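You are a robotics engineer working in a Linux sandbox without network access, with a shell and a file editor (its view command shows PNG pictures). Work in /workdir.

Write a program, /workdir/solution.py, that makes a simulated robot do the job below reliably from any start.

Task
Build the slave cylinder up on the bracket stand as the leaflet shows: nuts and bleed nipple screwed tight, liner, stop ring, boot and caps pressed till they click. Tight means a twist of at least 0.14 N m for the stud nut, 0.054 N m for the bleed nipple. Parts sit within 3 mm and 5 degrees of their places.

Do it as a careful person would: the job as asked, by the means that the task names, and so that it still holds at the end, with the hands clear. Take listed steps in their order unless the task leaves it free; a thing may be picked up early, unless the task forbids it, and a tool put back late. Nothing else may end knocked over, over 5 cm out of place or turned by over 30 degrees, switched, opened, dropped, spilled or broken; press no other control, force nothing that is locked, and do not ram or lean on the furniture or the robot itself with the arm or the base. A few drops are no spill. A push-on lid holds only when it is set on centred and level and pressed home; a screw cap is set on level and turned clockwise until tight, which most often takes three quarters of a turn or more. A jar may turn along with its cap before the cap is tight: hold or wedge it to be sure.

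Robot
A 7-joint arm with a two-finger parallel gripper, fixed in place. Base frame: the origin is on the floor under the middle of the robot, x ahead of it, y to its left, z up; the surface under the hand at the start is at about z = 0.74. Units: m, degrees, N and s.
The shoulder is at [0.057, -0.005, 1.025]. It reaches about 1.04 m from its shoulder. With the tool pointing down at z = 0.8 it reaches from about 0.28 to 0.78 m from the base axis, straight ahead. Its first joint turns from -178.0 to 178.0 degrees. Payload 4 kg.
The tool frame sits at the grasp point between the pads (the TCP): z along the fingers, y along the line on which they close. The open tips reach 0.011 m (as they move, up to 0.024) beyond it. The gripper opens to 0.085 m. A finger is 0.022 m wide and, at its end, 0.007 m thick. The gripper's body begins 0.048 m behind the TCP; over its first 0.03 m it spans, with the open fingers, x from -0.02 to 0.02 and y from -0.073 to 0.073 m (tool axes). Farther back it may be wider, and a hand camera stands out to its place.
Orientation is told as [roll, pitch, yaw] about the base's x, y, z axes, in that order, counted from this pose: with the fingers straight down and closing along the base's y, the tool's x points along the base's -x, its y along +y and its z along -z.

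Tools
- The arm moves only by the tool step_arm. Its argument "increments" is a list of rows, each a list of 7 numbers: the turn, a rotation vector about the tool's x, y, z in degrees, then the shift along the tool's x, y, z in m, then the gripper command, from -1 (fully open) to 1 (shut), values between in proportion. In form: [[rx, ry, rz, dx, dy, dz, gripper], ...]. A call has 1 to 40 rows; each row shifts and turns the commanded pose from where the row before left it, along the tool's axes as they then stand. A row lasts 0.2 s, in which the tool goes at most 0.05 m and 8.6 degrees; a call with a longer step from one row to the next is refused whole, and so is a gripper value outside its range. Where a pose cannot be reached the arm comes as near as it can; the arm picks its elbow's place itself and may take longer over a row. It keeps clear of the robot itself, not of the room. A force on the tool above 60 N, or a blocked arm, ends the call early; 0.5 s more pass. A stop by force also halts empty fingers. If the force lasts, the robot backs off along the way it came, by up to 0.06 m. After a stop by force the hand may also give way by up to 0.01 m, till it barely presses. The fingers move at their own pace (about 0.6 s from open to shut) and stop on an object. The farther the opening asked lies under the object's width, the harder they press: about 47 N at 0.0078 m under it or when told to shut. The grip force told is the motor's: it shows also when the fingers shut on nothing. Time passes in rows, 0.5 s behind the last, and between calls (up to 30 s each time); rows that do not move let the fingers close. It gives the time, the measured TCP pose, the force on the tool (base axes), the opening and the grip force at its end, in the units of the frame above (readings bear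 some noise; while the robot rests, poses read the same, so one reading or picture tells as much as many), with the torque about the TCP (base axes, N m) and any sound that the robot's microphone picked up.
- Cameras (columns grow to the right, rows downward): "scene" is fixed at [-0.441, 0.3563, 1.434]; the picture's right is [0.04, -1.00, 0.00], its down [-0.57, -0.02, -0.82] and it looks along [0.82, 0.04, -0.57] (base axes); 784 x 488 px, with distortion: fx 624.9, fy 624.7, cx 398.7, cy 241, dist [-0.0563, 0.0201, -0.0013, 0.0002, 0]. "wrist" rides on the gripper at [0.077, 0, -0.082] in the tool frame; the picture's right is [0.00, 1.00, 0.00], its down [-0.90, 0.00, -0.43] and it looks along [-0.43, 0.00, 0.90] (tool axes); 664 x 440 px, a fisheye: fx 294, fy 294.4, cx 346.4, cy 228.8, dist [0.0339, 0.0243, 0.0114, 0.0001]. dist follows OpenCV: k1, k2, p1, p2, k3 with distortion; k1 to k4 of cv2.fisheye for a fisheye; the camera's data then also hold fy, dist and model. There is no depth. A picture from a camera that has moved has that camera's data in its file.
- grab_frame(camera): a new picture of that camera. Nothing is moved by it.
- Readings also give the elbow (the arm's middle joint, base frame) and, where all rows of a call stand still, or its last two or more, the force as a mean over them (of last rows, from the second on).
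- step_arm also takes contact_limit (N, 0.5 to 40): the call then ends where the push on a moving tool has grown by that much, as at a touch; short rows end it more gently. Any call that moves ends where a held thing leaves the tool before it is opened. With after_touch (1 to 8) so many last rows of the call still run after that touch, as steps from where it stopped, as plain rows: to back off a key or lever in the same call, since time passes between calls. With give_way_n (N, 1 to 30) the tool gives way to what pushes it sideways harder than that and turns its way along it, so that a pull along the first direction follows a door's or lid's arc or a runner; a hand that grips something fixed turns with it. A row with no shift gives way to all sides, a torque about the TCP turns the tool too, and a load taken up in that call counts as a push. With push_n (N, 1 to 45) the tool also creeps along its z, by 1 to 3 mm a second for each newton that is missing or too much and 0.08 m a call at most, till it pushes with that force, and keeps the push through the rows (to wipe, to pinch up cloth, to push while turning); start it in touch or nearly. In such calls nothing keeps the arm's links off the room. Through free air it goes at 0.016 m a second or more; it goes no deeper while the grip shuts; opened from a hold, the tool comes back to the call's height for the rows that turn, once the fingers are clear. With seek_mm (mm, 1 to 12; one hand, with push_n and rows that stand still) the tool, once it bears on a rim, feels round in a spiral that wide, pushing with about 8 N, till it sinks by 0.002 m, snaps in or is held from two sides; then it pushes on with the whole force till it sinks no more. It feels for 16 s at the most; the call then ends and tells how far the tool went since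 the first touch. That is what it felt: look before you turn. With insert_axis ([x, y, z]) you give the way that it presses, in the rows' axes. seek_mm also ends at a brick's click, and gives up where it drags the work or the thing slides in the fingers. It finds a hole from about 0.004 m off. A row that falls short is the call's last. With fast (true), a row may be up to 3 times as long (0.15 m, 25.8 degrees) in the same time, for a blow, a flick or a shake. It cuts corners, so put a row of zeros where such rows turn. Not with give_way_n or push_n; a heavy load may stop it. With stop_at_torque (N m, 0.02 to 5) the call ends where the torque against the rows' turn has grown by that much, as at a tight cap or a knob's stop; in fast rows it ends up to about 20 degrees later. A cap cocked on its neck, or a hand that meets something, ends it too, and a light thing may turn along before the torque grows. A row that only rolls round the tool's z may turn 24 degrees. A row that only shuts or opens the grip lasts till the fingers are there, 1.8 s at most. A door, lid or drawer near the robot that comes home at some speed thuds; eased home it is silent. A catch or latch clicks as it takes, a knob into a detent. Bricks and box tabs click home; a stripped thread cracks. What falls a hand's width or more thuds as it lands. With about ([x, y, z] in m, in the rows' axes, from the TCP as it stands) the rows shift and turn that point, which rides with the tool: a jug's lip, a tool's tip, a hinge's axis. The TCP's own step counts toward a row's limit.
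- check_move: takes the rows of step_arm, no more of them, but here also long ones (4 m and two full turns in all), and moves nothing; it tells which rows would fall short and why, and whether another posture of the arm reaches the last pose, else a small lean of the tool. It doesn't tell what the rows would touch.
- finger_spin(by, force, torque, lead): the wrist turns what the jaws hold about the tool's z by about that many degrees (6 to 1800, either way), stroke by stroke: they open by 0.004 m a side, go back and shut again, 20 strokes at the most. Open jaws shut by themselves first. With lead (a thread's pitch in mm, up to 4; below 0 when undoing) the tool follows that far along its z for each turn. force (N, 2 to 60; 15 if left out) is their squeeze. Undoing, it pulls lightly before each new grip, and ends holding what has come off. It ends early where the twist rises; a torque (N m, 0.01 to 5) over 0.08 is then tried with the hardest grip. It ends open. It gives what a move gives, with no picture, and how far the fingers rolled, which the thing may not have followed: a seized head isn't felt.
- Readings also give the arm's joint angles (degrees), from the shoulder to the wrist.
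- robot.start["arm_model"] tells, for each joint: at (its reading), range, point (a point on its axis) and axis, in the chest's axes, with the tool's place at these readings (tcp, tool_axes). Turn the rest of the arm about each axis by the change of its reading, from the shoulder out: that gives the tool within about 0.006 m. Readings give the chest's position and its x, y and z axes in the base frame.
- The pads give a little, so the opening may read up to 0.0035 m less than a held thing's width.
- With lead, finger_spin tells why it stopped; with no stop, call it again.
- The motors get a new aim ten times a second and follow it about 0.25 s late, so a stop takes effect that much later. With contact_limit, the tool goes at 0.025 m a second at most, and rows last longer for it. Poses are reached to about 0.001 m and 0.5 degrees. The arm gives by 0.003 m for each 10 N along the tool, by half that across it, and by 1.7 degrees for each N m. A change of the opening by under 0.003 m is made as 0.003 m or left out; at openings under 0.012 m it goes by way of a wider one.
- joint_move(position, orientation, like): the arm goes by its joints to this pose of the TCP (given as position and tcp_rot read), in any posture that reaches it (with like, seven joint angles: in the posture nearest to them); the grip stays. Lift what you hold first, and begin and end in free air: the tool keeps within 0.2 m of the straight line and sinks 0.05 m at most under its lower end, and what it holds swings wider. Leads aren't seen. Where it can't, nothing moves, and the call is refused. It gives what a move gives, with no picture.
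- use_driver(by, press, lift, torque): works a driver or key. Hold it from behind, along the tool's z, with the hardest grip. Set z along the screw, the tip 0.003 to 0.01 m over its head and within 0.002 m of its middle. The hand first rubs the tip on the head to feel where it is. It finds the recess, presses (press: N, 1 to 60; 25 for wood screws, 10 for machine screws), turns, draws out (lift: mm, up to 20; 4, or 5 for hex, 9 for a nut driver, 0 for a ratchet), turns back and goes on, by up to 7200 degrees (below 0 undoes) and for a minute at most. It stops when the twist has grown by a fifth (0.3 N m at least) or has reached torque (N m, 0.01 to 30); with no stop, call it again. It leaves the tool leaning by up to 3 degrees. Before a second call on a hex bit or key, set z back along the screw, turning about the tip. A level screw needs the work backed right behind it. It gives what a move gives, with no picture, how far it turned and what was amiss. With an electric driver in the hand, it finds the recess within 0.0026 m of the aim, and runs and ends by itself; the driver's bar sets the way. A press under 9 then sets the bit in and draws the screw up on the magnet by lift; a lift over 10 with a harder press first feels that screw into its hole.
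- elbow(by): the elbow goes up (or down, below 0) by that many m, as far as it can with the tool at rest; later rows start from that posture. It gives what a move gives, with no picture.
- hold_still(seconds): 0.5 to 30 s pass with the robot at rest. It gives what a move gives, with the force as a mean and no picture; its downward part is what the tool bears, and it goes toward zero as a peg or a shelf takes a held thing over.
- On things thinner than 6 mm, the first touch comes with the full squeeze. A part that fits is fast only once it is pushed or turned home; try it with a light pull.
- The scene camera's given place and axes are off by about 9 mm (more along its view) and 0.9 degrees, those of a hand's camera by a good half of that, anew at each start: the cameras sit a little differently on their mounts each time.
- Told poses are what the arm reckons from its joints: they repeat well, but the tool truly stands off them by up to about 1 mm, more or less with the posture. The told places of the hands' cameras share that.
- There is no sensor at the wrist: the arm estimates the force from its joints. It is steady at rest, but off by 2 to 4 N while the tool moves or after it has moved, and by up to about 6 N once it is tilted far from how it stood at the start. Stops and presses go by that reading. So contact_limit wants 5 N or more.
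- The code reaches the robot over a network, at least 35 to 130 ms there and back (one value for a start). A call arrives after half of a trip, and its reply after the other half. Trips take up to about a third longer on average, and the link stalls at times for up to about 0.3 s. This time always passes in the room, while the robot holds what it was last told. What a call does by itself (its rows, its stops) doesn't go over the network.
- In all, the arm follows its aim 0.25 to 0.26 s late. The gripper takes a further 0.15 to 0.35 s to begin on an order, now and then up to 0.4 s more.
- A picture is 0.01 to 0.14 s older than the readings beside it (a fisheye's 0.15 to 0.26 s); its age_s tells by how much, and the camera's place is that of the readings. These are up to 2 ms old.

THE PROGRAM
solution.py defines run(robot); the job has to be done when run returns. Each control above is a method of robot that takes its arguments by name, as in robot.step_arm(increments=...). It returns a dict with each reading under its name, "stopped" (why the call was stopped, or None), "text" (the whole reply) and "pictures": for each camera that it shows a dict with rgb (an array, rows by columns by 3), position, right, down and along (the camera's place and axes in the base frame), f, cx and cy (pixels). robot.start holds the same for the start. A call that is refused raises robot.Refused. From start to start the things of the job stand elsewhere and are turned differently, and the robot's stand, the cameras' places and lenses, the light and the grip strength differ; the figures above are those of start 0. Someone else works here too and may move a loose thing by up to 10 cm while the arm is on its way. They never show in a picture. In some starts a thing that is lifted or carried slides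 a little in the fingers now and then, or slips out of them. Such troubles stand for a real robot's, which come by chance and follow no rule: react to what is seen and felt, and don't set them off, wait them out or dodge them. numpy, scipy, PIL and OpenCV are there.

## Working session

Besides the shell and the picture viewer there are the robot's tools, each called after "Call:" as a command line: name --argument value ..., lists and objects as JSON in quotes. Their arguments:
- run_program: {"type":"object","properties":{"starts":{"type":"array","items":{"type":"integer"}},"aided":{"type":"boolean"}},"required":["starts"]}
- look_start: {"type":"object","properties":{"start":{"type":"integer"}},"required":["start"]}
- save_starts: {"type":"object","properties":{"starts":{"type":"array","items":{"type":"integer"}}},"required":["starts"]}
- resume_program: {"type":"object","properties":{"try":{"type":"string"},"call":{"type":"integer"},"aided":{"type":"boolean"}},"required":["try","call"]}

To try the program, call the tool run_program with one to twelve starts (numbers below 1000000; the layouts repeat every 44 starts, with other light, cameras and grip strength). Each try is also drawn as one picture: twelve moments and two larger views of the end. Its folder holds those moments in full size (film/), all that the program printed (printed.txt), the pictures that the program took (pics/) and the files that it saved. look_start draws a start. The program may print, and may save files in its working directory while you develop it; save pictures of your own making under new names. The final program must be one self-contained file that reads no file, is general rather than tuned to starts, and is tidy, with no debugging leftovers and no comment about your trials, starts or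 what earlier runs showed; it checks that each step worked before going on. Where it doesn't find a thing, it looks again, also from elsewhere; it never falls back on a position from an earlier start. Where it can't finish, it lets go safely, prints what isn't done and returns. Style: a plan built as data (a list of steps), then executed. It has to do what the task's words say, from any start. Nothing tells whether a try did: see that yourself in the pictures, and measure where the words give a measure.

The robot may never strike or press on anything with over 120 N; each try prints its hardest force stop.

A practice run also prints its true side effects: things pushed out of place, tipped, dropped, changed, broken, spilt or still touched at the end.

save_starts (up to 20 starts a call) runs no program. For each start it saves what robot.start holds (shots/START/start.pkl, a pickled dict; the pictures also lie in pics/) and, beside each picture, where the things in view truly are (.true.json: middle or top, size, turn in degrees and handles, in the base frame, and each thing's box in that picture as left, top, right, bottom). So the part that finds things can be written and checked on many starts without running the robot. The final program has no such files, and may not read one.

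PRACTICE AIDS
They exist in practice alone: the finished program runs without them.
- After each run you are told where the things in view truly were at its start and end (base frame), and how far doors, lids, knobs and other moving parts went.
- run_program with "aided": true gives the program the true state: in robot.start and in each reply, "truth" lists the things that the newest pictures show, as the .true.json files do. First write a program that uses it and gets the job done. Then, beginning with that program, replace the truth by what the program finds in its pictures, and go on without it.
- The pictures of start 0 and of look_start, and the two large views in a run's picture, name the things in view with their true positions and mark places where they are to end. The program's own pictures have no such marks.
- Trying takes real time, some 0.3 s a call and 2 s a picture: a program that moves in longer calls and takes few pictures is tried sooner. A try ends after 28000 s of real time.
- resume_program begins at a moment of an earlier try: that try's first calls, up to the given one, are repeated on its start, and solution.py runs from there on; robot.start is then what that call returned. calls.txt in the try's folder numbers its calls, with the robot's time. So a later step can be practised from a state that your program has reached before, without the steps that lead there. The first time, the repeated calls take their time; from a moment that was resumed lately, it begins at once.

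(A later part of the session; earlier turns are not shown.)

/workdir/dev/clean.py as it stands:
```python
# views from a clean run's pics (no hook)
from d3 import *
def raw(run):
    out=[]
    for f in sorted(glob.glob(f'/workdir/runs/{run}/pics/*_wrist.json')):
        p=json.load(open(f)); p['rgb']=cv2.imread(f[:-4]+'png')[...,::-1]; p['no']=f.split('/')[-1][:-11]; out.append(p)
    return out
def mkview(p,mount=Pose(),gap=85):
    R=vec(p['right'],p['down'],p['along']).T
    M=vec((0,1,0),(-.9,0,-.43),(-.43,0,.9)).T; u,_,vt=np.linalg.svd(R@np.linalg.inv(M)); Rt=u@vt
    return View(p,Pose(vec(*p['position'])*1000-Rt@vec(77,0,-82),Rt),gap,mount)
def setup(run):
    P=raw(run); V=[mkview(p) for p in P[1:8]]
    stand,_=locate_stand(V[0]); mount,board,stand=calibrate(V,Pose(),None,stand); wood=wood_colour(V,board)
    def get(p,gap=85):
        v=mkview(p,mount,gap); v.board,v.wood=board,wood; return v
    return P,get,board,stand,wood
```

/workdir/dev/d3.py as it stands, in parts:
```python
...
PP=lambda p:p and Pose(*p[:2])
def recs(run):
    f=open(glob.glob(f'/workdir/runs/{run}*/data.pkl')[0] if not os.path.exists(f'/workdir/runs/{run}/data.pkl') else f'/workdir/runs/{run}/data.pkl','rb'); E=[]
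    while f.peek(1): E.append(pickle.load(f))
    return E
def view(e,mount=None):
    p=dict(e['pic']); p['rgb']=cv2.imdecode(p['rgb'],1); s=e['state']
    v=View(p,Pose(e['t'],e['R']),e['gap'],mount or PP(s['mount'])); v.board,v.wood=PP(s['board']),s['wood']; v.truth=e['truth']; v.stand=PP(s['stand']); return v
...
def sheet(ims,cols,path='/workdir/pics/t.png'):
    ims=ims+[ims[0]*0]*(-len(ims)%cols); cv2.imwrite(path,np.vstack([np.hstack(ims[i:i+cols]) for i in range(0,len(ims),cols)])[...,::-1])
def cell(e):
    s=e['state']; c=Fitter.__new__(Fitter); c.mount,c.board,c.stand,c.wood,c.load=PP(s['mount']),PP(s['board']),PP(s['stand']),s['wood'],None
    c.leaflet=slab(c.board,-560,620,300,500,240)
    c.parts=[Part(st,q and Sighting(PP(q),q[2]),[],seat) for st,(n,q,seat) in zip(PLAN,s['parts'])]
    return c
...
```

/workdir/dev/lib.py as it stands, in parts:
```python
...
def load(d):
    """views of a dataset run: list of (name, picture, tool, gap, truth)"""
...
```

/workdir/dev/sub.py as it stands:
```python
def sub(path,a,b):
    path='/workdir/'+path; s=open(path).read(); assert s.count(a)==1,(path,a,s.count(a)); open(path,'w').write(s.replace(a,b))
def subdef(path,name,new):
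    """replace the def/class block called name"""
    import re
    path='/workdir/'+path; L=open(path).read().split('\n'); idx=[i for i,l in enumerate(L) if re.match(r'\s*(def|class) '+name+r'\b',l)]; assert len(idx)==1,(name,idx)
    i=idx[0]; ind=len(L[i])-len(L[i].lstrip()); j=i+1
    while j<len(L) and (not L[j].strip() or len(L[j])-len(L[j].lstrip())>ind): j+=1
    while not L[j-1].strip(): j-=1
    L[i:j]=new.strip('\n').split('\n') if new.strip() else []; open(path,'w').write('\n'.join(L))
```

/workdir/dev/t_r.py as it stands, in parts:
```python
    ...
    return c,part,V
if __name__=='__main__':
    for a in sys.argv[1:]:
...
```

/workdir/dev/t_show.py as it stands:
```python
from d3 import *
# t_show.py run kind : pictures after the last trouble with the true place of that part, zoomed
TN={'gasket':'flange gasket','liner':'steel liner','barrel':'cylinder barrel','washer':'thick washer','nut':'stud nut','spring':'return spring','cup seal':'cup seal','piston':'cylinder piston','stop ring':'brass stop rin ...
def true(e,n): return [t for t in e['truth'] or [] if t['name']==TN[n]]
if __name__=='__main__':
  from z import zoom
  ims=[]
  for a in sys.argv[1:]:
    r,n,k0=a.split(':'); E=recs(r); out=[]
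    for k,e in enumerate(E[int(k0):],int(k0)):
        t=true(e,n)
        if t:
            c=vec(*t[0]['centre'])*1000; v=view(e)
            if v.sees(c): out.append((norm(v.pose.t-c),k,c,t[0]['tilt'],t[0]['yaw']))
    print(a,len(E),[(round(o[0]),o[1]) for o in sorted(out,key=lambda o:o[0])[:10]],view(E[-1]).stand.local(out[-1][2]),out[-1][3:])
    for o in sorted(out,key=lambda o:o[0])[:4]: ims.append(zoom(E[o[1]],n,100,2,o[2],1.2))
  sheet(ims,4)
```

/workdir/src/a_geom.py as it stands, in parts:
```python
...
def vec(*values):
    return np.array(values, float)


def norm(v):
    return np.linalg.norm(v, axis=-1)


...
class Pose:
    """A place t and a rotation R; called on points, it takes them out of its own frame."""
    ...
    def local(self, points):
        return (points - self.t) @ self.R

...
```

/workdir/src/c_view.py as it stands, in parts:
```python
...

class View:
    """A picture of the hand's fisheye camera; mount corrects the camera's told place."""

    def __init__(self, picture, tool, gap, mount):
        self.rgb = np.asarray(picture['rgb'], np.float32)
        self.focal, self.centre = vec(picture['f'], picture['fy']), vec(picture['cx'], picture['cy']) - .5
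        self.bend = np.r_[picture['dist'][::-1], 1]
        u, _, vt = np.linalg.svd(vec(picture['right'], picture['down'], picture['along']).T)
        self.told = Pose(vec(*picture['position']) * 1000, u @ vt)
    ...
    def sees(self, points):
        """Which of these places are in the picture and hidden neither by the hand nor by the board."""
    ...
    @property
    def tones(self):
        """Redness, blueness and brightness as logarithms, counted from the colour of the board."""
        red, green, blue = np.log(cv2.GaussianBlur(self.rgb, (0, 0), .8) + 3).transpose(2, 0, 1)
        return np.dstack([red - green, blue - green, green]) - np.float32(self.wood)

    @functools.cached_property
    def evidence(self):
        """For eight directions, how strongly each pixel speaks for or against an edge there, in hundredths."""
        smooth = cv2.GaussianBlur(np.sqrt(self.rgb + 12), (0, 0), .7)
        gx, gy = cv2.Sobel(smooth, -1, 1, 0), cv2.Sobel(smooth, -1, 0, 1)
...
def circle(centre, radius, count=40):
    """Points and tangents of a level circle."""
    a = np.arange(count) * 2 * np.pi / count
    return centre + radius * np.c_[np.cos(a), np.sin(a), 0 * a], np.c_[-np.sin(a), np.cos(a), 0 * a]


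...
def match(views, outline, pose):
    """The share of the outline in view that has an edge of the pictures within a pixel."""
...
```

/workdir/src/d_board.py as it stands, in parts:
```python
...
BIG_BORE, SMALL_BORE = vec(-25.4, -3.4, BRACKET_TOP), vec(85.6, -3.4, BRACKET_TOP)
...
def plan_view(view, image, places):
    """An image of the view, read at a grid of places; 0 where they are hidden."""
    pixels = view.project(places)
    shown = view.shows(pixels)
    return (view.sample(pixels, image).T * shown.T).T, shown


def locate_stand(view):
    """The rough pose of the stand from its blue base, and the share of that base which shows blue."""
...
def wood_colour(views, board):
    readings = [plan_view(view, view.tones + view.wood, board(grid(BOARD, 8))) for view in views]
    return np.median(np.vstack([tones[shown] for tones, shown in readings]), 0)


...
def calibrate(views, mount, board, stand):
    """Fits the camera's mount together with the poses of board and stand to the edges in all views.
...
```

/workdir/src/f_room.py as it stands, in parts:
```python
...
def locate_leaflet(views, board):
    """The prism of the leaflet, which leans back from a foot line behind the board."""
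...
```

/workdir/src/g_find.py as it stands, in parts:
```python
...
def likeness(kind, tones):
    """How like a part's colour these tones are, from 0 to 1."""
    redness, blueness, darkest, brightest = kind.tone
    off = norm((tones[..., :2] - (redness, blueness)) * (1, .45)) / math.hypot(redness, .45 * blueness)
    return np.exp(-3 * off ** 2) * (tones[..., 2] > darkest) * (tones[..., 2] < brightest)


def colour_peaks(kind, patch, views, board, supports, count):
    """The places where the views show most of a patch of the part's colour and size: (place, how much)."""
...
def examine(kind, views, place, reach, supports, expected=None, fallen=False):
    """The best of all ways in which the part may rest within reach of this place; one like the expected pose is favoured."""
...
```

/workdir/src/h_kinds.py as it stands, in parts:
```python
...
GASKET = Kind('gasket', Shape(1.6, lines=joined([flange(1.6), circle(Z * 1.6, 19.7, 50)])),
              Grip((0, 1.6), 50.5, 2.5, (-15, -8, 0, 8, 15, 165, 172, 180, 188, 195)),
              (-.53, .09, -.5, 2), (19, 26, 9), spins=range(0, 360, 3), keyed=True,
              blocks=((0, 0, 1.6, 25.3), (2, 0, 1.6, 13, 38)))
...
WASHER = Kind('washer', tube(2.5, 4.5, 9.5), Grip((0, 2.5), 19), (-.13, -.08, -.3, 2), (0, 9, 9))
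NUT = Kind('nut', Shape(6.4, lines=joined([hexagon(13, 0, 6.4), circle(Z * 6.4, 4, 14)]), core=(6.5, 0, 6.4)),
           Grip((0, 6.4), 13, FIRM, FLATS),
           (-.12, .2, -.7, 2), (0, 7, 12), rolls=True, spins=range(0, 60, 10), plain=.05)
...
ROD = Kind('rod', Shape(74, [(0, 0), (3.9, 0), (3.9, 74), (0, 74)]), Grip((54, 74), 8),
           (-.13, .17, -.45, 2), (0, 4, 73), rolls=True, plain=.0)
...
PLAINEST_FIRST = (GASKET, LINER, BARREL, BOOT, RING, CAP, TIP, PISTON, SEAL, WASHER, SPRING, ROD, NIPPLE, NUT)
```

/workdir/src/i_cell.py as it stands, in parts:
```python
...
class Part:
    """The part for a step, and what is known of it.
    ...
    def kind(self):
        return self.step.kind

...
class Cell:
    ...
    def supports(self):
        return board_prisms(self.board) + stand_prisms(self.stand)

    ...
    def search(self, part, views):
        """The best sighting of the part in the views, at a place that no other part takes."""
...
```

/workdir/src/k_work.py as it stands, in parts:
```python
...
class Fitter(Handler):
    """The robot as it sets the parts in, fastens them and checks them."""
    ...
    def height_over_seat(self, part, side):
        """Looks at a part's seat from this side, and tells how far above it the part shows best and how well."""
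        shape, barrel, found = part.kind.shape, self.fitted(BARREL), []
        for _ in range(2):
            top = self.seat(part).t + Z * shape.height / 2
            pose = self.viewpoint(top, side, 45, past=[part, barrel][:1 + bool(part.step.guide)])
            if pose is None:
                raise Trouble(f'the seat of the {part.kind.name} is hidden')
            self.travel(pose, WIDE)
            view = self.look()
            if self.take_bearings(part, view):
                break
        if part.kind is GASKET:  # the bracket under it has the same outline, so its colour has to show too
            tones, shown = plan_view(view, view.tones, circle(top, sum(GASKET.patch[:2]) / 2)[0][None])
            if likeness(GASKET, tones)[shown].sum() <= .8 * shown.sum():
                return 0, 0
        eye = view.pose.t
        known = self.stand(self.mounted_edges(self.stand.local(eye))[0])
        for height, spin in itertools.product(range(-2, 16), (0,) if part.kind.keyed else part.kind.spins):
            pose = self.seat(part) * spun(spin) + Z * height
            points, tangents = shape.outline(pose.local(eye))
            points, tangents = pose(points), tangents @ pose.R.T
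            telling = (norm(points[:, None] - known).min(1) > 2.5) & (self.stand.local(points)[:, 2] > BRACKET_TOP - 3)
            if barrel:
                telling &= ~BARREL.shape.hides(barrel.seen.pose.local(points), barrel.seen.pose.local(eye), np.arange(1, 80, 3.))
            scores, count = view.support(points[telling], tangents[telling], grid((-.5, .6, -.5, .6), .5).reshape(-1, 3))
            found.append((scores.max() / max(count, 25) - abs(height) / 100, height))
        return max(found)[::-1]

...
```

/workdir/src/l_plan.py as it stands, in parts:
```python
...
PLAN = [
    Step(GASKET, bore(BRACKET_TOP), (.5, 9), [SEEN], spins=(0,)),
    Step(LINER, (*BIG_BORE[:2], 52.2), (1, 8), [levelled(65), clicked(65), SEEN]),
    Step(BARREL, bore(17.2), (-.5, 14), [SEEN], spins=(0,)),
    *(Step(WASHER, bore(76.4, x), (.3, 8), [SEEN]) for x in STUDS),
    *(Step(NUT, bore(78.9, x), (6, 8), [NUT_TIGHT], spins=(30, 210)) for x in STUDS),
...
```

View /workdir/pics/t.png

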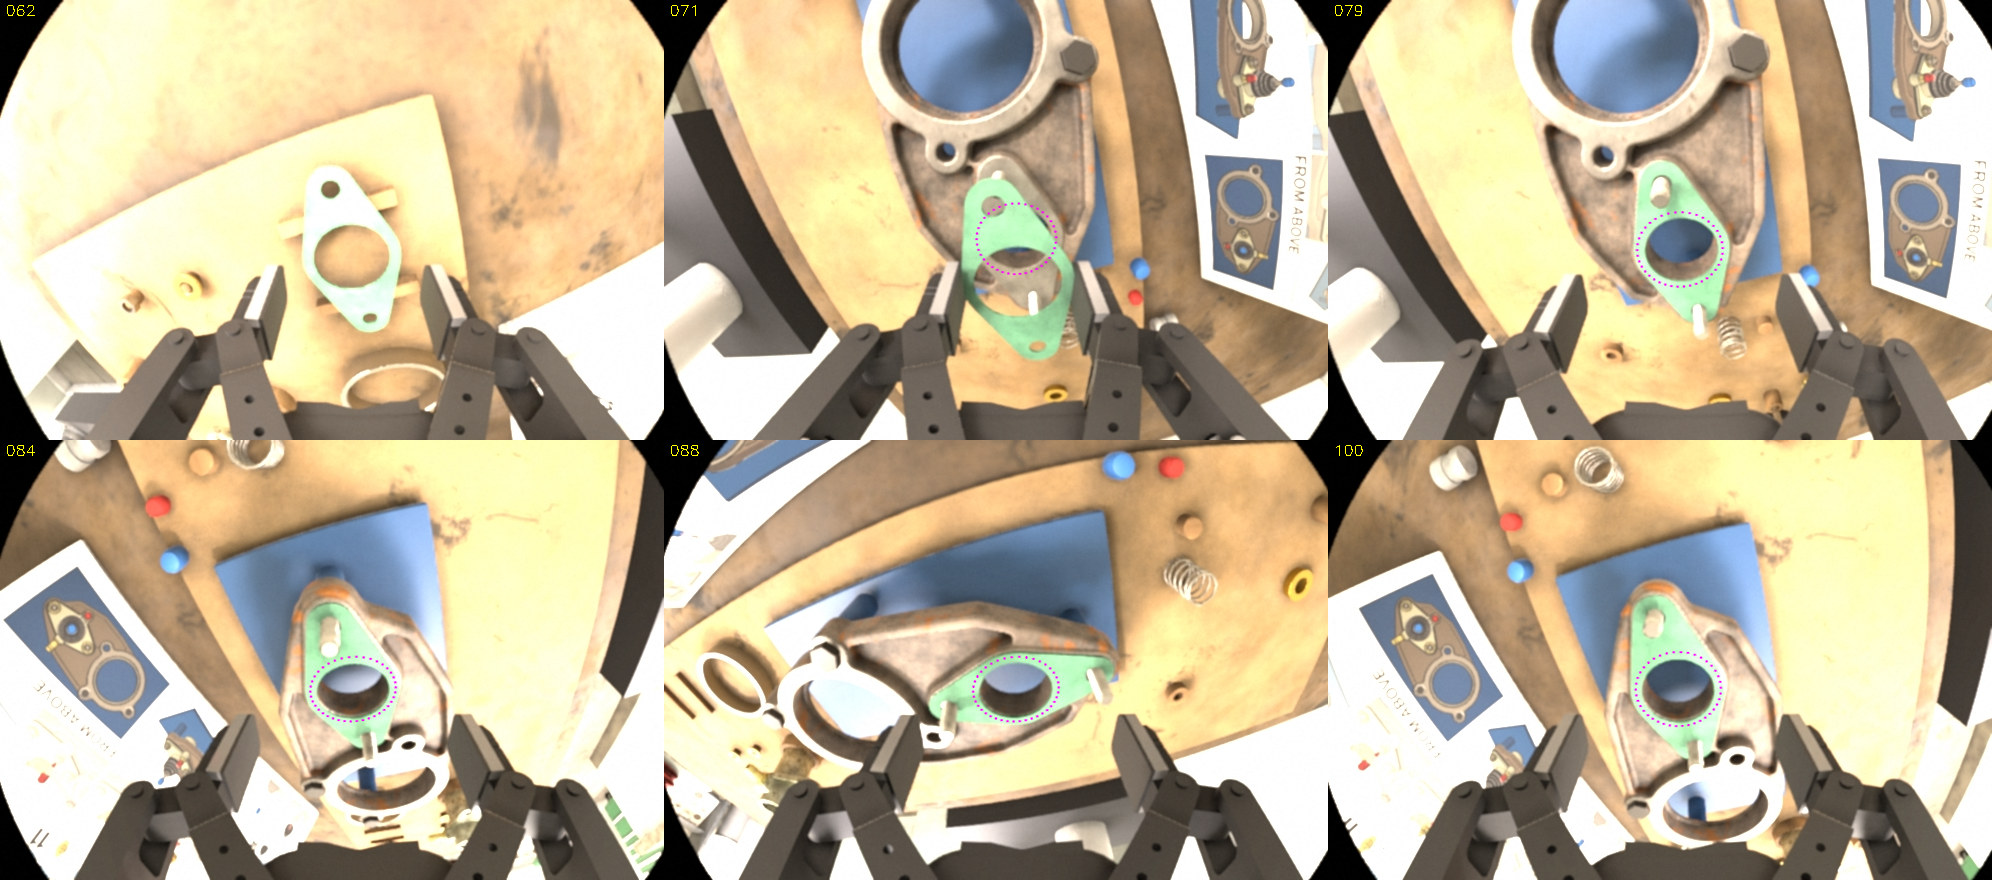

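```bash
cd /workdir/dev; cat > /tmp/a.py <<'E'
import sys; sys.path.insert(0,'/workdir/dev')
from clean import *
rows=[]
for r in sorted(glob.glob('/workdir/runs/04[45]*')+glob.glob('/workdir/runs/05[02]*')+glob.glob('/workdir/runs/061*')):
    r=r.split('/')[-1]
    f=open(f'/workdir/runs/{r}/data.pkl','rb'); E=[]
    while f.peek(1) and len(E)<16: E.append(pickle.load(f))
    ks=[k for k,e in enumerate(E) if e['name']=='height_over_seat gasket']
    if not ks: continue
    e=E[ks[0]]; v=view(e); st=v.stand
    def meas(v):
        raw=v.tones+np.float32(v.wood)
        t,s=plan_view(v,raw,circle(st(SMALL_BORE+Z*1.6),22.5)[0][None]); g=t[s]
        t,s=plan_view(v,raw,circle(st(BIG_BORE),45.5)[0][None]); b=t[s]
        t,s=plan_view(v,raw,circle(st(SMALL_BORE),31)[0][None]); c=t[s]
        return np.percentile(g[:,0],[20,80]),np.median(b[:,0]) if len(b) else np.nan,np.percentile(c[:,0],70)
    v0=view(E[3],PP(e['state']['mount'])); v0.wood=v.wood
    a,b=meas(v),meas(v0)
    rows.append((v.wood[2],r,v.wood,a,b))
rows.sort(key=lambda r:r[0])
for w,r,wood,a,b in rows[:5]+rows[5:-12:6]+rows[-12:]: print(r,wood,'on',a[0],'%.2f %.2f'%a[1:],'off',b[0],'%.2f %.2f'%b[1:])
A=np.array([[a[0][1],a[0][1]-a[2],b[0][0],b[0][0]-b[2]] for *_,a,b in rows]); print(len(A)); print(A.min(0),A.max(0))
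for s in range(100,112):
    P=raw(f'062_start{s}'); im=P[3]['rgb']; print(s,(im.max(2)>250).mean().round(2),np.median(im.reshape(-1,3),0))
E
python /tmp/a.py
```

```text
050_start42 [ 0.21 -0.37  4.38] on [-0.37 -0.35] 0.07 0.15 off [0.07 0.07] 0.07 0.15
044_start26 [ 0.28 -0.49  4.41] on [-0.31 -0.28] 0.14 0.20 off [0.14 0.17] 0.14 0.22
050_start16 [ 0.2  -0.31  4.42] on [-0.38 -0.36] 0.06 0.11 off [0.05 0.08] 0.06 0.14
061_start48 [ 0.18 -0.39  4.45] on [-0.41 -0.38] 0.04 0.10 off [0.04 0.05] 0.04 0.11
061_start45 [ 0.2  -0.39  4.48] on [-0.39 -0.36] 0.06 0.11 off [0.06 0.07] 0.06 0.13
044_start7 [ 0.21 -0.41  4.51] on [-0.37 -0.35] 0.06 0.11 off [0.07 0.09] 0.07 0.14
045_start15 [ 0.2  -0.35  4.58] on [-0.38 -0.35] 0.06 0.11 off [0.07 0.07] 0.06 0.13
061_start47 [ 0.22 -0.38  4.62] on [-0.35 -0.33] 0.08 0.13 off [0.09 0.1 ] 0.09 0.16
052_start75 [ 0.2  -0.34  4.63] on [-0.38 -0.36] 0.06 0.13 off [0.07 0.07] 0.06 0.14
052_start51 [ 0.16 -0.37  4.67] on [-0.43 -0.39] 0.00 0.06 off [0.02 0.03] 0.02 0.09
052_start56 [ 0.23 -0.4   4.7 ] on [-0.34 -0.31] 0.08 0.15 off [0.11 0.12] 0.10 0.17
050_start29 [ 0.19 -0.33  4.72] on [-0.38 -0.35] 0.07 0.13 off [0.07 0.07] 0.06 0.13
044_start38 [ 0.21 -0.36  4.76] on [-0.36 -0.34] 0.07 0.12 off [0.08 0.09] 0.07 0.14
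050_start34 [ 0.18 -0.34  4.76] on [-0.4  -0.37] 0.05 0.12 off [0.05 0.06] 0.05 0.12
052_start80 [ 0.25 -0.38  4.76] on [-0.33 -0.31] 0.11 0.18 off [0.11 0.12] 0.11 0.18
050_start18 [ 0.24 -0.35  4.77] on [-0.32 -0.3 ] 0.10 0.16 off [0.12 0.13] 0.11 0.19
050_start19 [ 0.19 -0.35  4.78] on [-0.37 -0.35] 0.06 0.12 off [0.07 0.08] 0.07 0.14
044_start17 [ 0.15 -0.34  4.79] on [-0.41 -0.38] 0.01 0.07 off [0.03 0.04] 0.03 0.10
045_start5 [ 0.23 -0.44  4.79] on [-0.33 -0.31] 0.10 0.18 off [0.11 0.12] 0.10 0.18
061_start10 [ 0.24 -0.38  4.79] on [-0.32 -0.3 ] 0.12 0.19 off [0.12 0.13] 0.11 0.18
044_start13 [ 0.16 -0.3   4.8 ] on [-0.41 -0.38] 0.01 0.07 off [0.03 0.04] 0.02 0.10
045_start13 [ 0.15 -0.3   4.8 ] on [-0.41 -0.39] 0.01 0.07 off [0.03 0.04] 0.02 0.10
044_start22 [ 0.21 -0.38  4.84] on [-0.35 -0.33] 0.08 0.15 off [0.09 0.1 ] 0.08 0.15
045_start22 [ 0.21 -0.38  4.84] on [-0.35  0.09] 0.08 0.13 off [0.09 0.1 ] 0.08 0.15
052_start61 [ 0.17 -0.3   4.98] on [-0.37 -0.35] 0.01 0.09 off [0.04 0.06] 0.06 0.13
60
[-0.4  -0.5   0.02 -0.09] [ 0.13 -0.01  0.14 -0.06]
100 0.0 [127. 109.  87.]
101 0.0 [115.  98.  72.]
102 0.0 [112.  94.  71.]
103 0.0 [111.  96.  74.]
104 0.02 [130. 110.  81.]
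105 0.0 [138. 119.  91.]
106 0.55 [253. 220. 169.]
107 0.0 [142. 122.  91.]
108 0.02 [144. 126.  93.]
109 0.0 [98. 83. 66.]
110 0.0 [128. 109.  84.]
111 0.01 [143. 121.  93.]
```

Call:
save_starts --starts '[200,201,202,203,204,205,206,207,208,209,210,211,212,213,214,215,216,217,218,219]'

```text
shots/200: start.pkl, pics/000_scene.true.json, pics/000_wrist.true.json
shots/201: start.pkl, pics/000_scene.true.json, pics/000_wrist.true.json
shots/202: start.pkl, pics/000_scene.true.json, pics/000_wrist.true.json
shots/203: start.pkl, pics/000_scene.true.json, pics/000_wrist.true.json
shots/204: start.pkl, pics/000_scene.true.json, pics/000_wrist.true.json
shots/205: start.pkl, pics/000_scene.true.json, pics/000_wrist.true.json
shots/206: start.pkl, pics/000_scene.true.json, pics/000_wrist.true.json
shots/207: start.pkl, pics/000_scene.true.json, pics/000_wrist.true.json
shots/208: start.pkl, pics/000_scene.true.json, pics/000_wrist.true.json
shots/209: start.pkl, pics/000_scene.true.json, pics/000_wrist.true.json
shots/210: start.pkl, pics/000_scene.true.json, pics/000_wrist.true.json
shots/211: start.pkl, pics/000_scene.true.json, pics/000_wrist.true.json
shots/212: start.pkl, pics/000_scene.true.json, pics/000_wrist.true.json
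shots/213: start.pkl, pics/000_scene.true.json, pics/000_wrist.true.json
shots/214: start.pkl, pics/000_scene.true.json, pics/000_wrist.true.json
shots/215: start.pkl, pics/000_scene.true.json, pics/000_wrist.true.json
shots/216: start.pkl, pics/000_scene.true.json, pics/000_wrist.true.json
shots/217: start.pkl, pics/000_scene.true.json, pics/000_wrist.true.json
shots/218: start.pkl, pics/000_scene.true.json, pics/000_wrist.true.json
shots/219: start.pkl, pics/000_scene.true.json, pics/000_wrist.true.json
```

```bash
cd /workdir/dev; cat > t_s.py <<'E'
# offline survey on a clean run's pictures
import sys; sys.path.insert(0,'/workdir/dev')
from clean import *
def survey(run,first=1):
    P=raw(run); V=[mkview(p) for p in P[first:first+7]]
    c=Fitter.__new__(Fitter); c.parts=[Part(s) for s in PLAN]; c.load=None
    stand,share=locate_stand(V[0]); c.mount,c.board,c.stand=calibrate(V,Pose(),None,stand); c.wood=wood_colour(V,c.board)
    print('share',share,'match',match(V,board_edges,c.board),match(V,stand_edges,c.stand),c.wood)
    for v in V: v.board,v.wood=c.board,c.wood
    c.leaflet=locate_leaflet(V,c.board); print('leaflet',np.array(c.leaflet))
    for part in sorted(c.parts,key=lambda p:PLAINEST_FIRST.index(p.kind)):
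        s=part.seen=c.search(part,V); print(part.kind.name,s and (s.attitude,s.pose.t.round(),round(s.quality,2)))
    return c,V
if __name__=='__main__':
    c,V=survey(sys.argv[1]); sheet([v.rgb.astype(np.uint8) for v in V[:6]],3)
E
python t_s.py 062_start106
```

```text
share 0.32385755 match 0.8248847926267281 0.5450346420323325 [ 0.03 -0.3   5.48]
leaflet [738.3  104.46 991.75   0.12  -0.99   0.   220.38 100.     1.5 ]
gasket ('standing', array([535., 405., 760.]), np.float64(0.76))
liner None
barrel None
boot None
stop ring ('standing', array([ 481., -242.,  756.]), np.float64(0.75))
red cap ('standing', array([ 584., -109.,  758.]), np.float64(0.61))
blue tip ('standing', array([589., -74., 759.]), np.float64(0.85))
piston None
cup seal ('lying', array([561.,  13., 774.]), np.float64(-0.01))
washer None
washer None
spring None
rod ('lying', array([553., 390., 756.]), np.float64(-0.0))
bleed nipple ('lying', array([ 598., -171.,  745.]), np.float64(0.01))
nut ('lying', array([516., 369., 757.]), np.float64(-0.04))
nut ('lying', array([516., 369., 757.]), np.float64(-0.04))
```

```bash
cd /workdir/dev; cat > /tmp/a.py <<'E'
import sys; sys.path.insert(0,'/workdir/dev')
from clean import *
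def st(f):
    im=cv2.imread(f)[...,::-1]; c=im[20:250,150:520].reshape(-1,3); return '%.2f %s'%((c.max(1)>250).mean(),np.median(c,0).astype(int))
for s in range(100,112): print(s,st(f'/workdir/runs/062_start{s}/pics/000_wrist.png'),st(f'/workdir/runs/062_start{s}/pics/000_scene.png'))
for s in range(200,220): print(s,st(f'/workdir/shots/{s}/pics/000_wrist.png'),st(f'/workdir/shots/{s}/pics/000_scene.png'))
P=raw('062_start106'); ims=[p['rgb'] for p in P[:8]]+[cv2.resize(cv2.imread('/workdir/runs/062_start106/pics/000_scene.png')[...,::-1],(664,440))]
sheet([cv2.resize(i,None,fx=.75,fy=.75,interpolation=cv2.INTER_AREA) for i in ims],3)
E
python /tmp/a.py
```

```text
100 0.00 [128 109  85] 0.00 [155 149 138]
101 0.00 [117  97  68] 0.00 [135 132 113]
102 0.00 [114  92  63] 0.00 [130 124 109]
103 0.00 [111 101  79] 0.00 [144 136 122]
104 0.00 [127 104  75] 0.00 [135 125 114]
105 0.00 [106  92  67] 0.00 [152 149 133]
106 0.71 [254 246 182] 0.00 [132 127 112]
107 0.00 [152 131  95] 0.00 [177 177 159]
108 0.00 [121 108  78] 0.00 [140 132 112]
109 0.00 [96 82 66] 0.00 [111 113 107]
110 0.00 [115 100  79] 0.00 [111  96  74]
111 0.00 [135 115  91] 0.06 [140 120  98]
200 0.00 [89 77 61] 0.00 [124 118 104]
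201 0.00 [114  96  69] 0.02 [129 104  79]
202 0.01 [143 118  96] 0.00 [147 138 128]
203 0.00 [104  88  62] 0.02 [167 160 137]
204 0.00 [117  99  79] 0.00 [140 128 114]
205 0.00 [97 84 59] 0.00 [140 139 124]
206 0.00 [101  89  65] 0.00 [136 128 111]
207 0.00 [109  92  73] 0.00 [115  98  73]
208 0.00 [82 74 53] 0.00 [98 79 55]
209 0.00 [131 111  80] 0.00 [138 111  86]
210 0.00 [109  94  71] 0.00 [126 117 101]
211 0.00 [104  95  71] 0.00 [118 113  89]
212 0.00 [118  92  66] 0.00 [154 146 129]
213 0.00 [104  88  65] 0.00 [128 100  76]
214 0.00 [102  88  64] 0.00 [148 144 127]
215 0.00 [120 105  81] 0.00 [133 125 112]
216 0.00 [135 114  80] 0.00 [157 158 139]
217 0.00 [111  94  73] 0.15 [184 178 164]
218 0.00 [137 124  96] 0.00 [151 151 137]
219 0.00 [126 114  88] 0.01 [152 143 126]
```

View /workdir/pics/t.png

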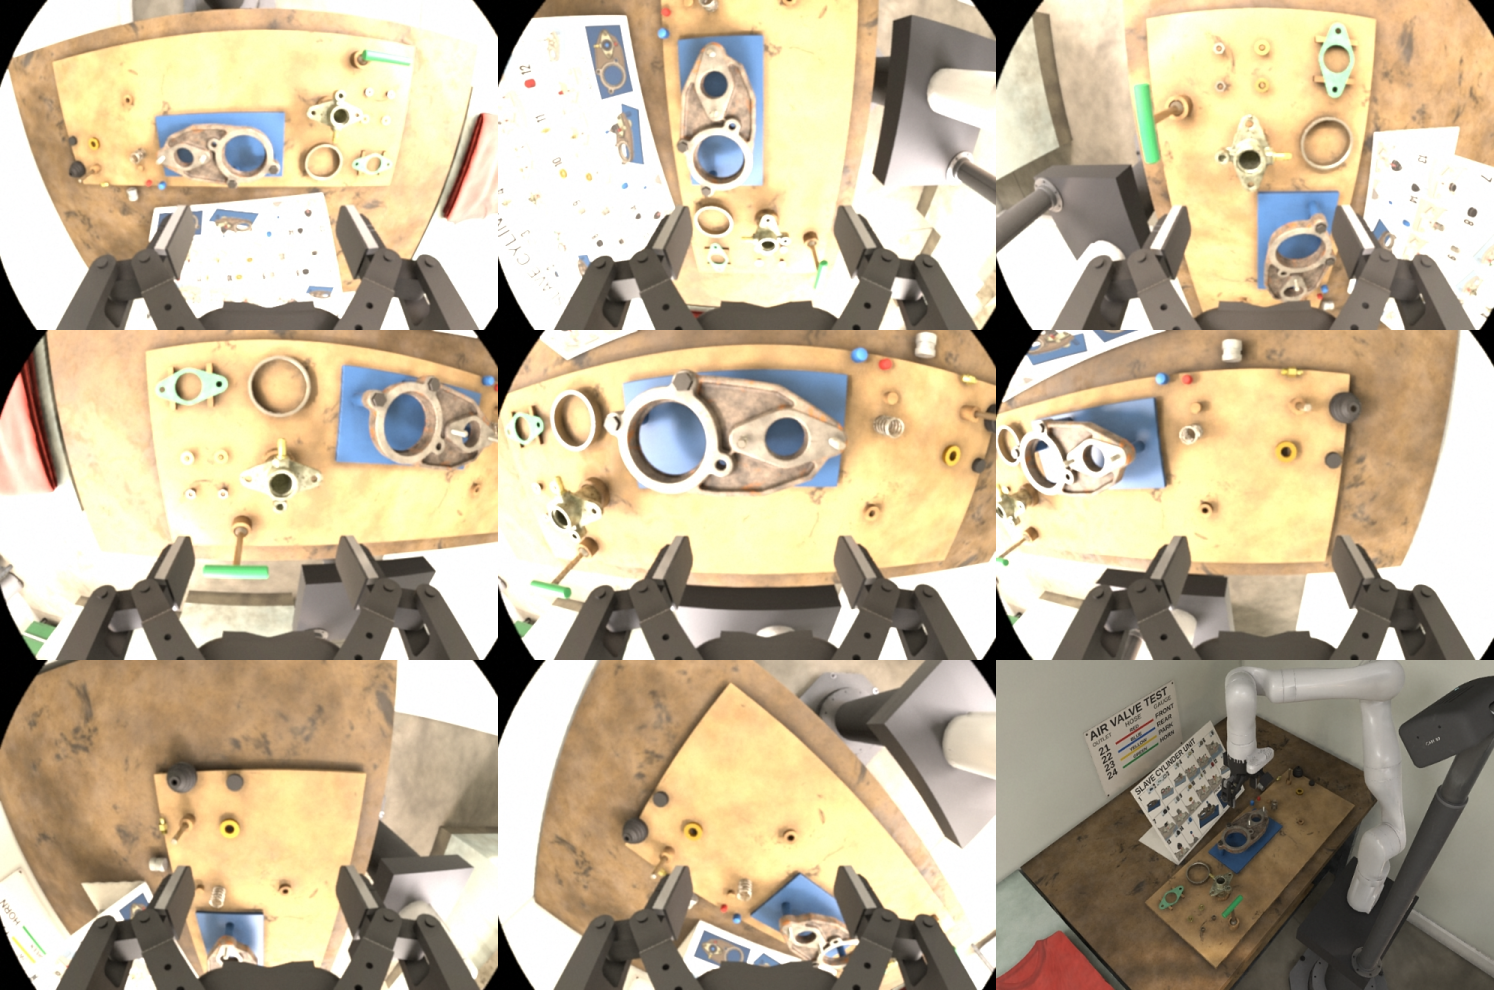

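```bash
cd /workdir/dev; ls ../runs/062_start100/film | tr '\n' ' '; cat > ends.py <<'E'
# ends.py run starts... : the last wrist picture that each try took
import sys,glob,cv2,numpy as np
ims=[]
for s in sys.argv[2:]:
    f=sorted(glob.glob(f'/workdir/runs/{sys.argv[1]}_start{s}/pics/*_wrist.png'))[-1]
    im=cv2.imread(f)[20:400,130:560].copy(); im=(255*(im/255)**.8).astype(np.uint8); cv2.putText(im,s,(5,20),0,.7,(0,255,255),2); ims.append(im)
ims+=[ims[0]*0]*(-len(ims)%4); cv2.imwrite('/workdir/pics/t.png',np.vstack([np.hstack(ims[i:i+4]) for i in range(0,len(ims),4)]))
E
python ends.py 062 100 101 102 103 104 105 107 108 109 110 111
```

```text
00_0s.png 01_35s.png 02_94s.png 03_135s.png 04_192s.png 05_276s.png 06_419s.png 07_596s.png 08_832s.png 09_979s.png 10_1159s.png 11_1338s.png 
```

View /workdir/pics/t.png

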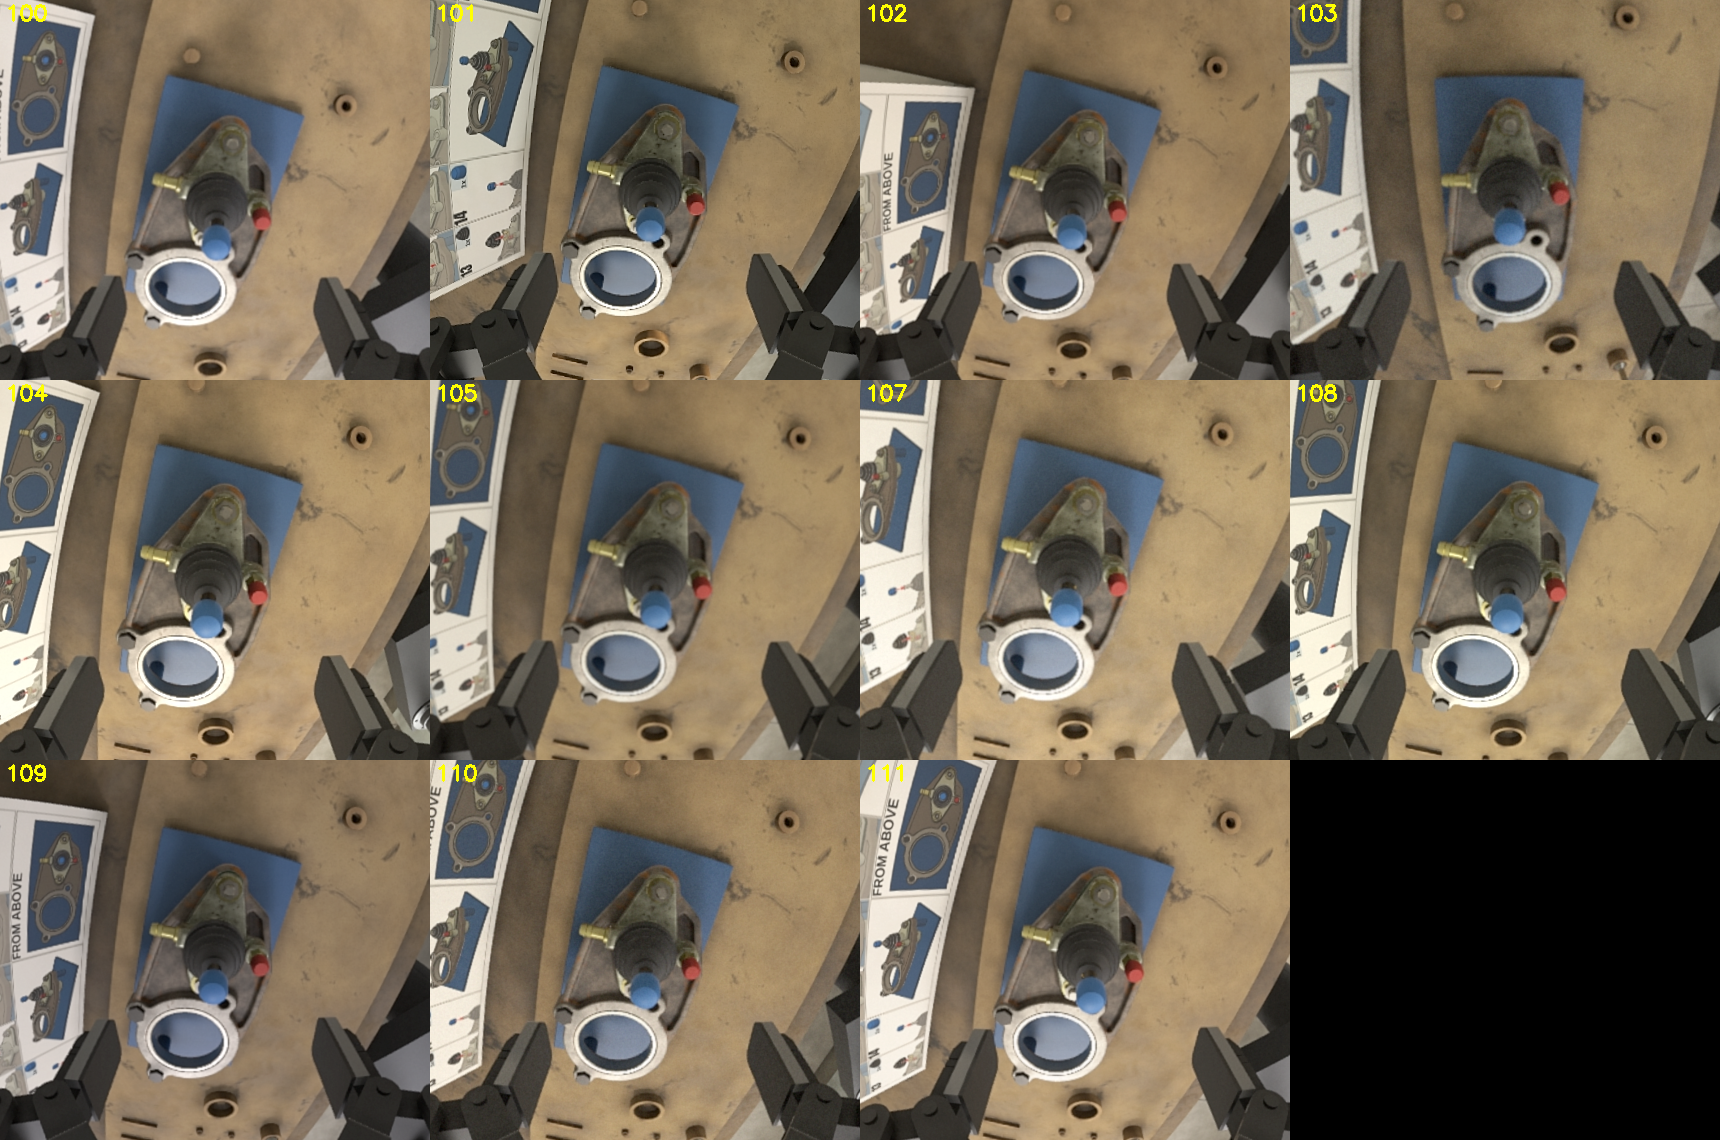

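```bash
cd /workdir/dev; cp -r ../src /tmp/src_bak9; cat > /tmp/e.py <<'E'
import sys; sys.path.insert(0,'/workdir/dev')
from sub import *
subdef('src/c_view.py','tones','''    def tones(self):
        """Redness, blueness and brightness as logarithms, counted from the colour of the board.

        Where red or green is burnt out, it is made up from the other channels in the ratio that wood has.
        """
        red, green, blue = np.log(cv2.GaussianBlur(self.rgb, (0, 0), .8) + 3).transpose(2, 0, 1)
        green = np.where((green > BURNT) & (blue < BURNT - .05), np.maximum(green, blue + .36), green)
        red = np.where(red > BURNT, np.maximum(red, green + np.minimum(.6 * (green - blue), .2)), red)
        return np.dstack([red - green, blue - green, green]) - np.float32(self.wood)''')
sub('src/c_view.py','''class View:''','''BURNT = math.log(250)


class View:''')
sub('src/k_work.py','''            if likeness(GASKET, tones)[shown].sum() <= .8 * shown.sum():''','''            if (tones[shown][:, 0] + self.wood[0] < -.06).sum() <= .8 * shown.sum():''')
sub('src/k_work.py','''the bracket under it has the same outline, so its colour has to show too''','''the bracket under it has the same outline, so its green has to show too''')
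E
python /tmp/e.py; python t_s.py 062_start106; cat > /tmp/a.py <<'E'
import sys; sys.path.insert(0,'/workdir/dev')
from clean import *
P,get,board,stand,wood=setup('062_start106')
top=stand(SMALL_BORE+Z*1.6)
print([(p['no'],((t[s][:,0]+wood[0]<-.06).mean()).round(2)) for p in P[1:5]+P[16:36] for v in [get(p)] for t,s in [plan_view(v,v.tones,circle(top,22.5)[0][None])] if s.any()])
E
python /tmp/a.py | sed 's/np.float64//g'
```

```text
share 0.32385755 match 0.8248847926267281 0.5450346420323325 [ 0.2  -0.36  5.48]
leaflet [737.92 104.59 991.75   0.12  -0.99   0.   220.56 100.     1.5 ]
gasket ('standing', array([535., 405., 760.]), np.float64(0.76))
liner ('standing', array([530., 286., 760.]), np.float64(0.5))
barrel ('standing', array([419., 286., 793.]), np.float64(0.21))
boot ('standing', array([ 547., -323.,  770.]), np.float64(0.56))
stop ring ('standing', array([ 481., -242.,  756.]), np.float64(0.75))
red cap ('standing', array([ 584., -109.,  758.]), np.float64(0.61))
blue tip ('standing', array([589., -74., 759.]), np.float64(0.85))
piston ('lying', array([ 619., -169.,  752.]), np.float64(0.36))
cup seal ('standing', array([ 470., -313.,  756.]), np.float64(0.45))
washer None
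washer None
spring ('standing', array([ 511., -113.,  769.]), np.float64(0.11))
rod ('lying', array([237.,  72., 743.]), np.float64(0.13))
bleed nipple ('lying', array([ 590., -247.,  758.]), np.float64(0.14))
nut None
nut None
[('004', (0.0)), ('012', (0.0)), ('015', (0.0)), ('079', (1.0)), ('084', (1.0)), ('088', (1.0)), ('100', (0.95)), ('105', (0.95)), ('109', (1.0)), ('111', (1.0)), ('117', (1.0)), ('122', (0.88)), ('137', (1.0)), ('142', (0.92)), ('146', (1.0)), ('151', (1.0)), ('154', (1.0)), ('157', (1.0)), ('160', (1.0)), ('164', (1.0)), ('175', (1.0)), ('179', (0.98)), ('182', (1.0))]
```

```bash
cd /workdir/dev; grep -n -A36 "def search" ../src/i_cell.py; cat > /tmp/a.py <<'E'
import sys; sys.path.insert(0,'/workdir/dev')
from t_s import *
import io,contextlib
with contextlib.redirect_stdout(io.StringIO()): c,V=survey('062_start106')
for kind,places in ((WASHER,((435,415),(435,365))),(NUT,((380,415),(380,365))),(ROD,((545,-255),))):
    print(kind.name,[(p.round(),round(l,2)) for p,l in colour_peaks(kind,kind.patch,V,c.board,c.supports(),6)])
    for xy in places+((435,415),(380,415),(545,-119)):
        peak=vec(*xy,752+kind.patch[2]); sh=sorted((v for v in V if v.sees(peak)),key=lambda v:norm(v.pose.t-peak))
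        s=examine(kind,sh[:3],peak,6,c.supports()); print('   ',xy,s.attitude,s.pose.t.round(),round(s.quality,2))
E
python /tmp/a.py | sed 's/np.float64//g; s/array//g'
```

```text
205:    def search(self, part, views):
206-        """The best sighting of the part in the views, at a place that no other part takes."""
207-        kind, supports, found = part.kind, self.supports(), []
208-        taken = [p for other in self.parts if other is not part and other.seen for p in other.prisms()] + [self.leaflet]
209-
210-        def free(place):
211-            return np.maximum(*distances(place, taken)).min() > -1 and all(norm((place - old)[:2]) > 15 for old in part.mistaken)
212-
213-        def leads(patch):
214-            peaks = colour_peaks(kind, patch, views, self.board, supports, 6)
215-            if part.handled:
216-                low = colour_peaks(kind, patch, views, self.board, beneath(supports, BOARD_LEVEL), 6)
217-                peaks += [peak for peak in low if all(norm(peak[0] - other[0]) > 4 for other in peaks)]
218-            peaks = sorted((peak for peak in peaks if free(peak[0] - 3 * Z)), key=lambda peak: -peak[1])[:7]
219-            return [(10, *peak) for peak in peaks] + [(10 + kind.shape.height / 3, *peak) for peak in peaks[:1]]
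220-
221-        places, enough = leads(kind.patch), 2 * kind.plain + .05
222-        if kind is ROD and part.handled:  # it mostly drops back into its holder or topples
223-            back = [lead for lead in places if norm((lead[1] - self.origin.t)[:2]) < 15]
224-            places, enough = back + [(35, *lead[1:]) for lead in leads((0, 4, 6))[:3]] + places, enough if back else .45
225-        for reach, peak, colour in places:
226-            showing = sorted((view for view in views if view.sees(peak)), key=lambda view: norm(view.pose.t - peak))
227-            showing = [view for view in showing if not part.handled or in_sight(view.pose.t, peak, supports + taken)] or showing
228-            seen = showing and examine(kind, showing[:3], peak, reach, supports, None, part.handled)
229-            if seen and seen.quality > kind.plain - .1 and (not part.handled or free(seen.pose.t)):
230-                found.append((seen.quality + 2 * colour, seen))
231-                if seen.quality > enough:
232-                    break
233-        return max(found, key=lambda pair: pair[0], default=(0, None))[1]
234-
235-    def find(self, part):
236-        """Looks for a part: around its last place, then all over the bench from two sets of viewpoints."""
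237-        rounds = [SURVEY, SURVEY_AGAIN]
238-        if part.seen:
239-            x, y, _ = self.board.local(part.seen.pose.t)
240-            rounds.insert(0, [(x, min(y, 0), 150, side) for side in (0, 90, 180)])
241-        part.seen = None
washer [(([ 593., -250.,  761.]), (0.18)), (([435., 278., 761.]), (0.12)), (([ 598., -242.,  749.]), (0.1)), (([278., 267., 761.]), (0.09)), (([ 598., -257.,  749.]), (0.08)), (([275., 365., 749.]), (0.08))]
    (435, 415) standing [435. 415. 761.] 0.4
    (435, 365) standing [435. 365. 761.] 0.27
    (435, 415) standing [435. 415. 761.] 0.4
    (380, 415) standing [376. 419. 753.] -0.02
    (545, -119) standing [ 542. -119.  765.] -0.06
nut [(([ 538., -312.,  764.]), (0.45)), (([ 610., -177.,  752.]), (0.44)), (([ 625., -177.,  752.]), (0.41)), (([220., 465., 752.]), (0.39)), (([220., 442., 752.]), (0.36)), (([ 508., -105.,  764.]), (0.35))]
    (380, 415) standing [380. 415. 762.] 0.19
    (380, 365) standing [381. 365. 763.] 0.24
    (435, 415) lying [435. 413. 758.] 0.06
    (380, 415) standing [380. 415. 762.] 0.19
    (545, -119) standing [ 544. -121.  755.] -0.02
rod [(([250.,  70., 813.]), (0.43)), (([525., 173., 836.]), (0.43)), (([ 545., -255.,  825.]), (0.42)), (([247., 457., 813.]), (0.41)), (([ 600., -182.,  813.]), (0.4)), (([265., 450., 813.]), (0.39))]
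    (545, -255) standing [ 544. -255.  788.] 0.1
    (435, 415) standing [435. 415. 789.] -0.24
    (380, 415) standing [381. 414. 789.] -0.34
    (545, -119) standing [ 543. -122.  789.] -0.36
```

```bash
cd /workdir/dev; cat > /tmp/a.py <<'E'
import sys; sys.path.insert(0,'/workdir/dev')
from t_show import *
H={WASHER:((-315,-65),(-265,-65)),NUT:((-315,-120),(-265,-120)),ROD:((355,45),)}
def go(c,V,kinds):
    out=[]
    for kind in kinds:
        for xy in H[kind]:
            peak=c.board((*xy,kind.patch[2])); sh=sorted((v for v in V if v.sees(peak)),key=lambda v:norm(v.pose.t-peak))
            if sh:
                s=examine(kind,sh[:3],peak,3,c.supports()); out.append('%s %s z%.0f q%.2f'%(kind.name[0],s.attitude[:2],c.board.local(s.pose.t)[2],s.quality))
    print('   ',' | '.join(out))
E=recs('061_start45'); c=cell(E[127]); print('empty pegs')
go(c,[view(E[k]) for k in range(122,128)],(WASHER,NUT)); go(c,[view(E[k]) for k in range(108,116)],(WASHER,NUT))
for r in ('061_start10','061_start20','061_start40','052_start61','050_start42'):
    E=recs(r); c=cell(E[-1]); print(r,'empty'); 
    V=[view(e) for e in E[-25:]]; go(c,V[-6:],(ROD,)); go(c,V,(WASHER,NUT))
    c=cell(E[8]); V=[view(E[k],c.mount) for k in range(7)]
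    for v in V: v.board,v.wood=c.board,c.wood
    print(' full'); go(c,V,(WASHER,NUT,ROD))
E
python /tmp/a.py
```

```text
empty pegs
    w st z1 q-0.05 | w st z2 q0.04 | n ly z6 q-0.01 | n st z4 q0.05
    w st z2 q-0.01 | w st z2 q0.06 | n ly z7 q-0.03 | n ly z7 q-0.05
061_start10 empty
    
    w st z1 q-0.13 | w st z1 q0.11 | n st z3 q0.18 | n ly z7 q0.05
 full
    w st z9 q0.87 | w st z9 q0.63 | n st z11 q0.49 | n st z11 q0.20 | r st z37 q0.30
061_start20 empty
    
    w st z1 q-0.06 | w st z0 q0.04 | n ly z7 q0.36 | n st z3 q0.30
 full
    w st z9 q0.89 | w st z9 q0.70 | n st z11 q0.52 | n st z11 q0.30 | r st z36 q0.29
061_start40 empty
    
    w st z0 q-0.11 | w st z8 q-0.02 | n st z4 q0.05 | n st z3 q0.09
 full
    w st z9 q0.90 | w st z9 q0.59 | n st z11 q0.47 | n st z11 q0.27 | r st z36 q0.21
052_start61 empty
    
    w st z1 q0.05 | w st z2 q-0.06 | n st z4 q0.14 | n st z4 q0.29
 full
    w st z9 q0.90 | w st z9 q0.70 | n st z11 q0.59 | n st z11 q0.42 | r st z36 q0.29
050_start42 empty
    
    w st z2 q-0.04 | w st z2 q-0.10 | n st z3 q0.28 | n ly z6 q0.29
 full
    w st z9 q0.97 | w st z9 q0.54 | n st z11 q0.58 | n st z11 q0.30 | r st z36 q0.22
```

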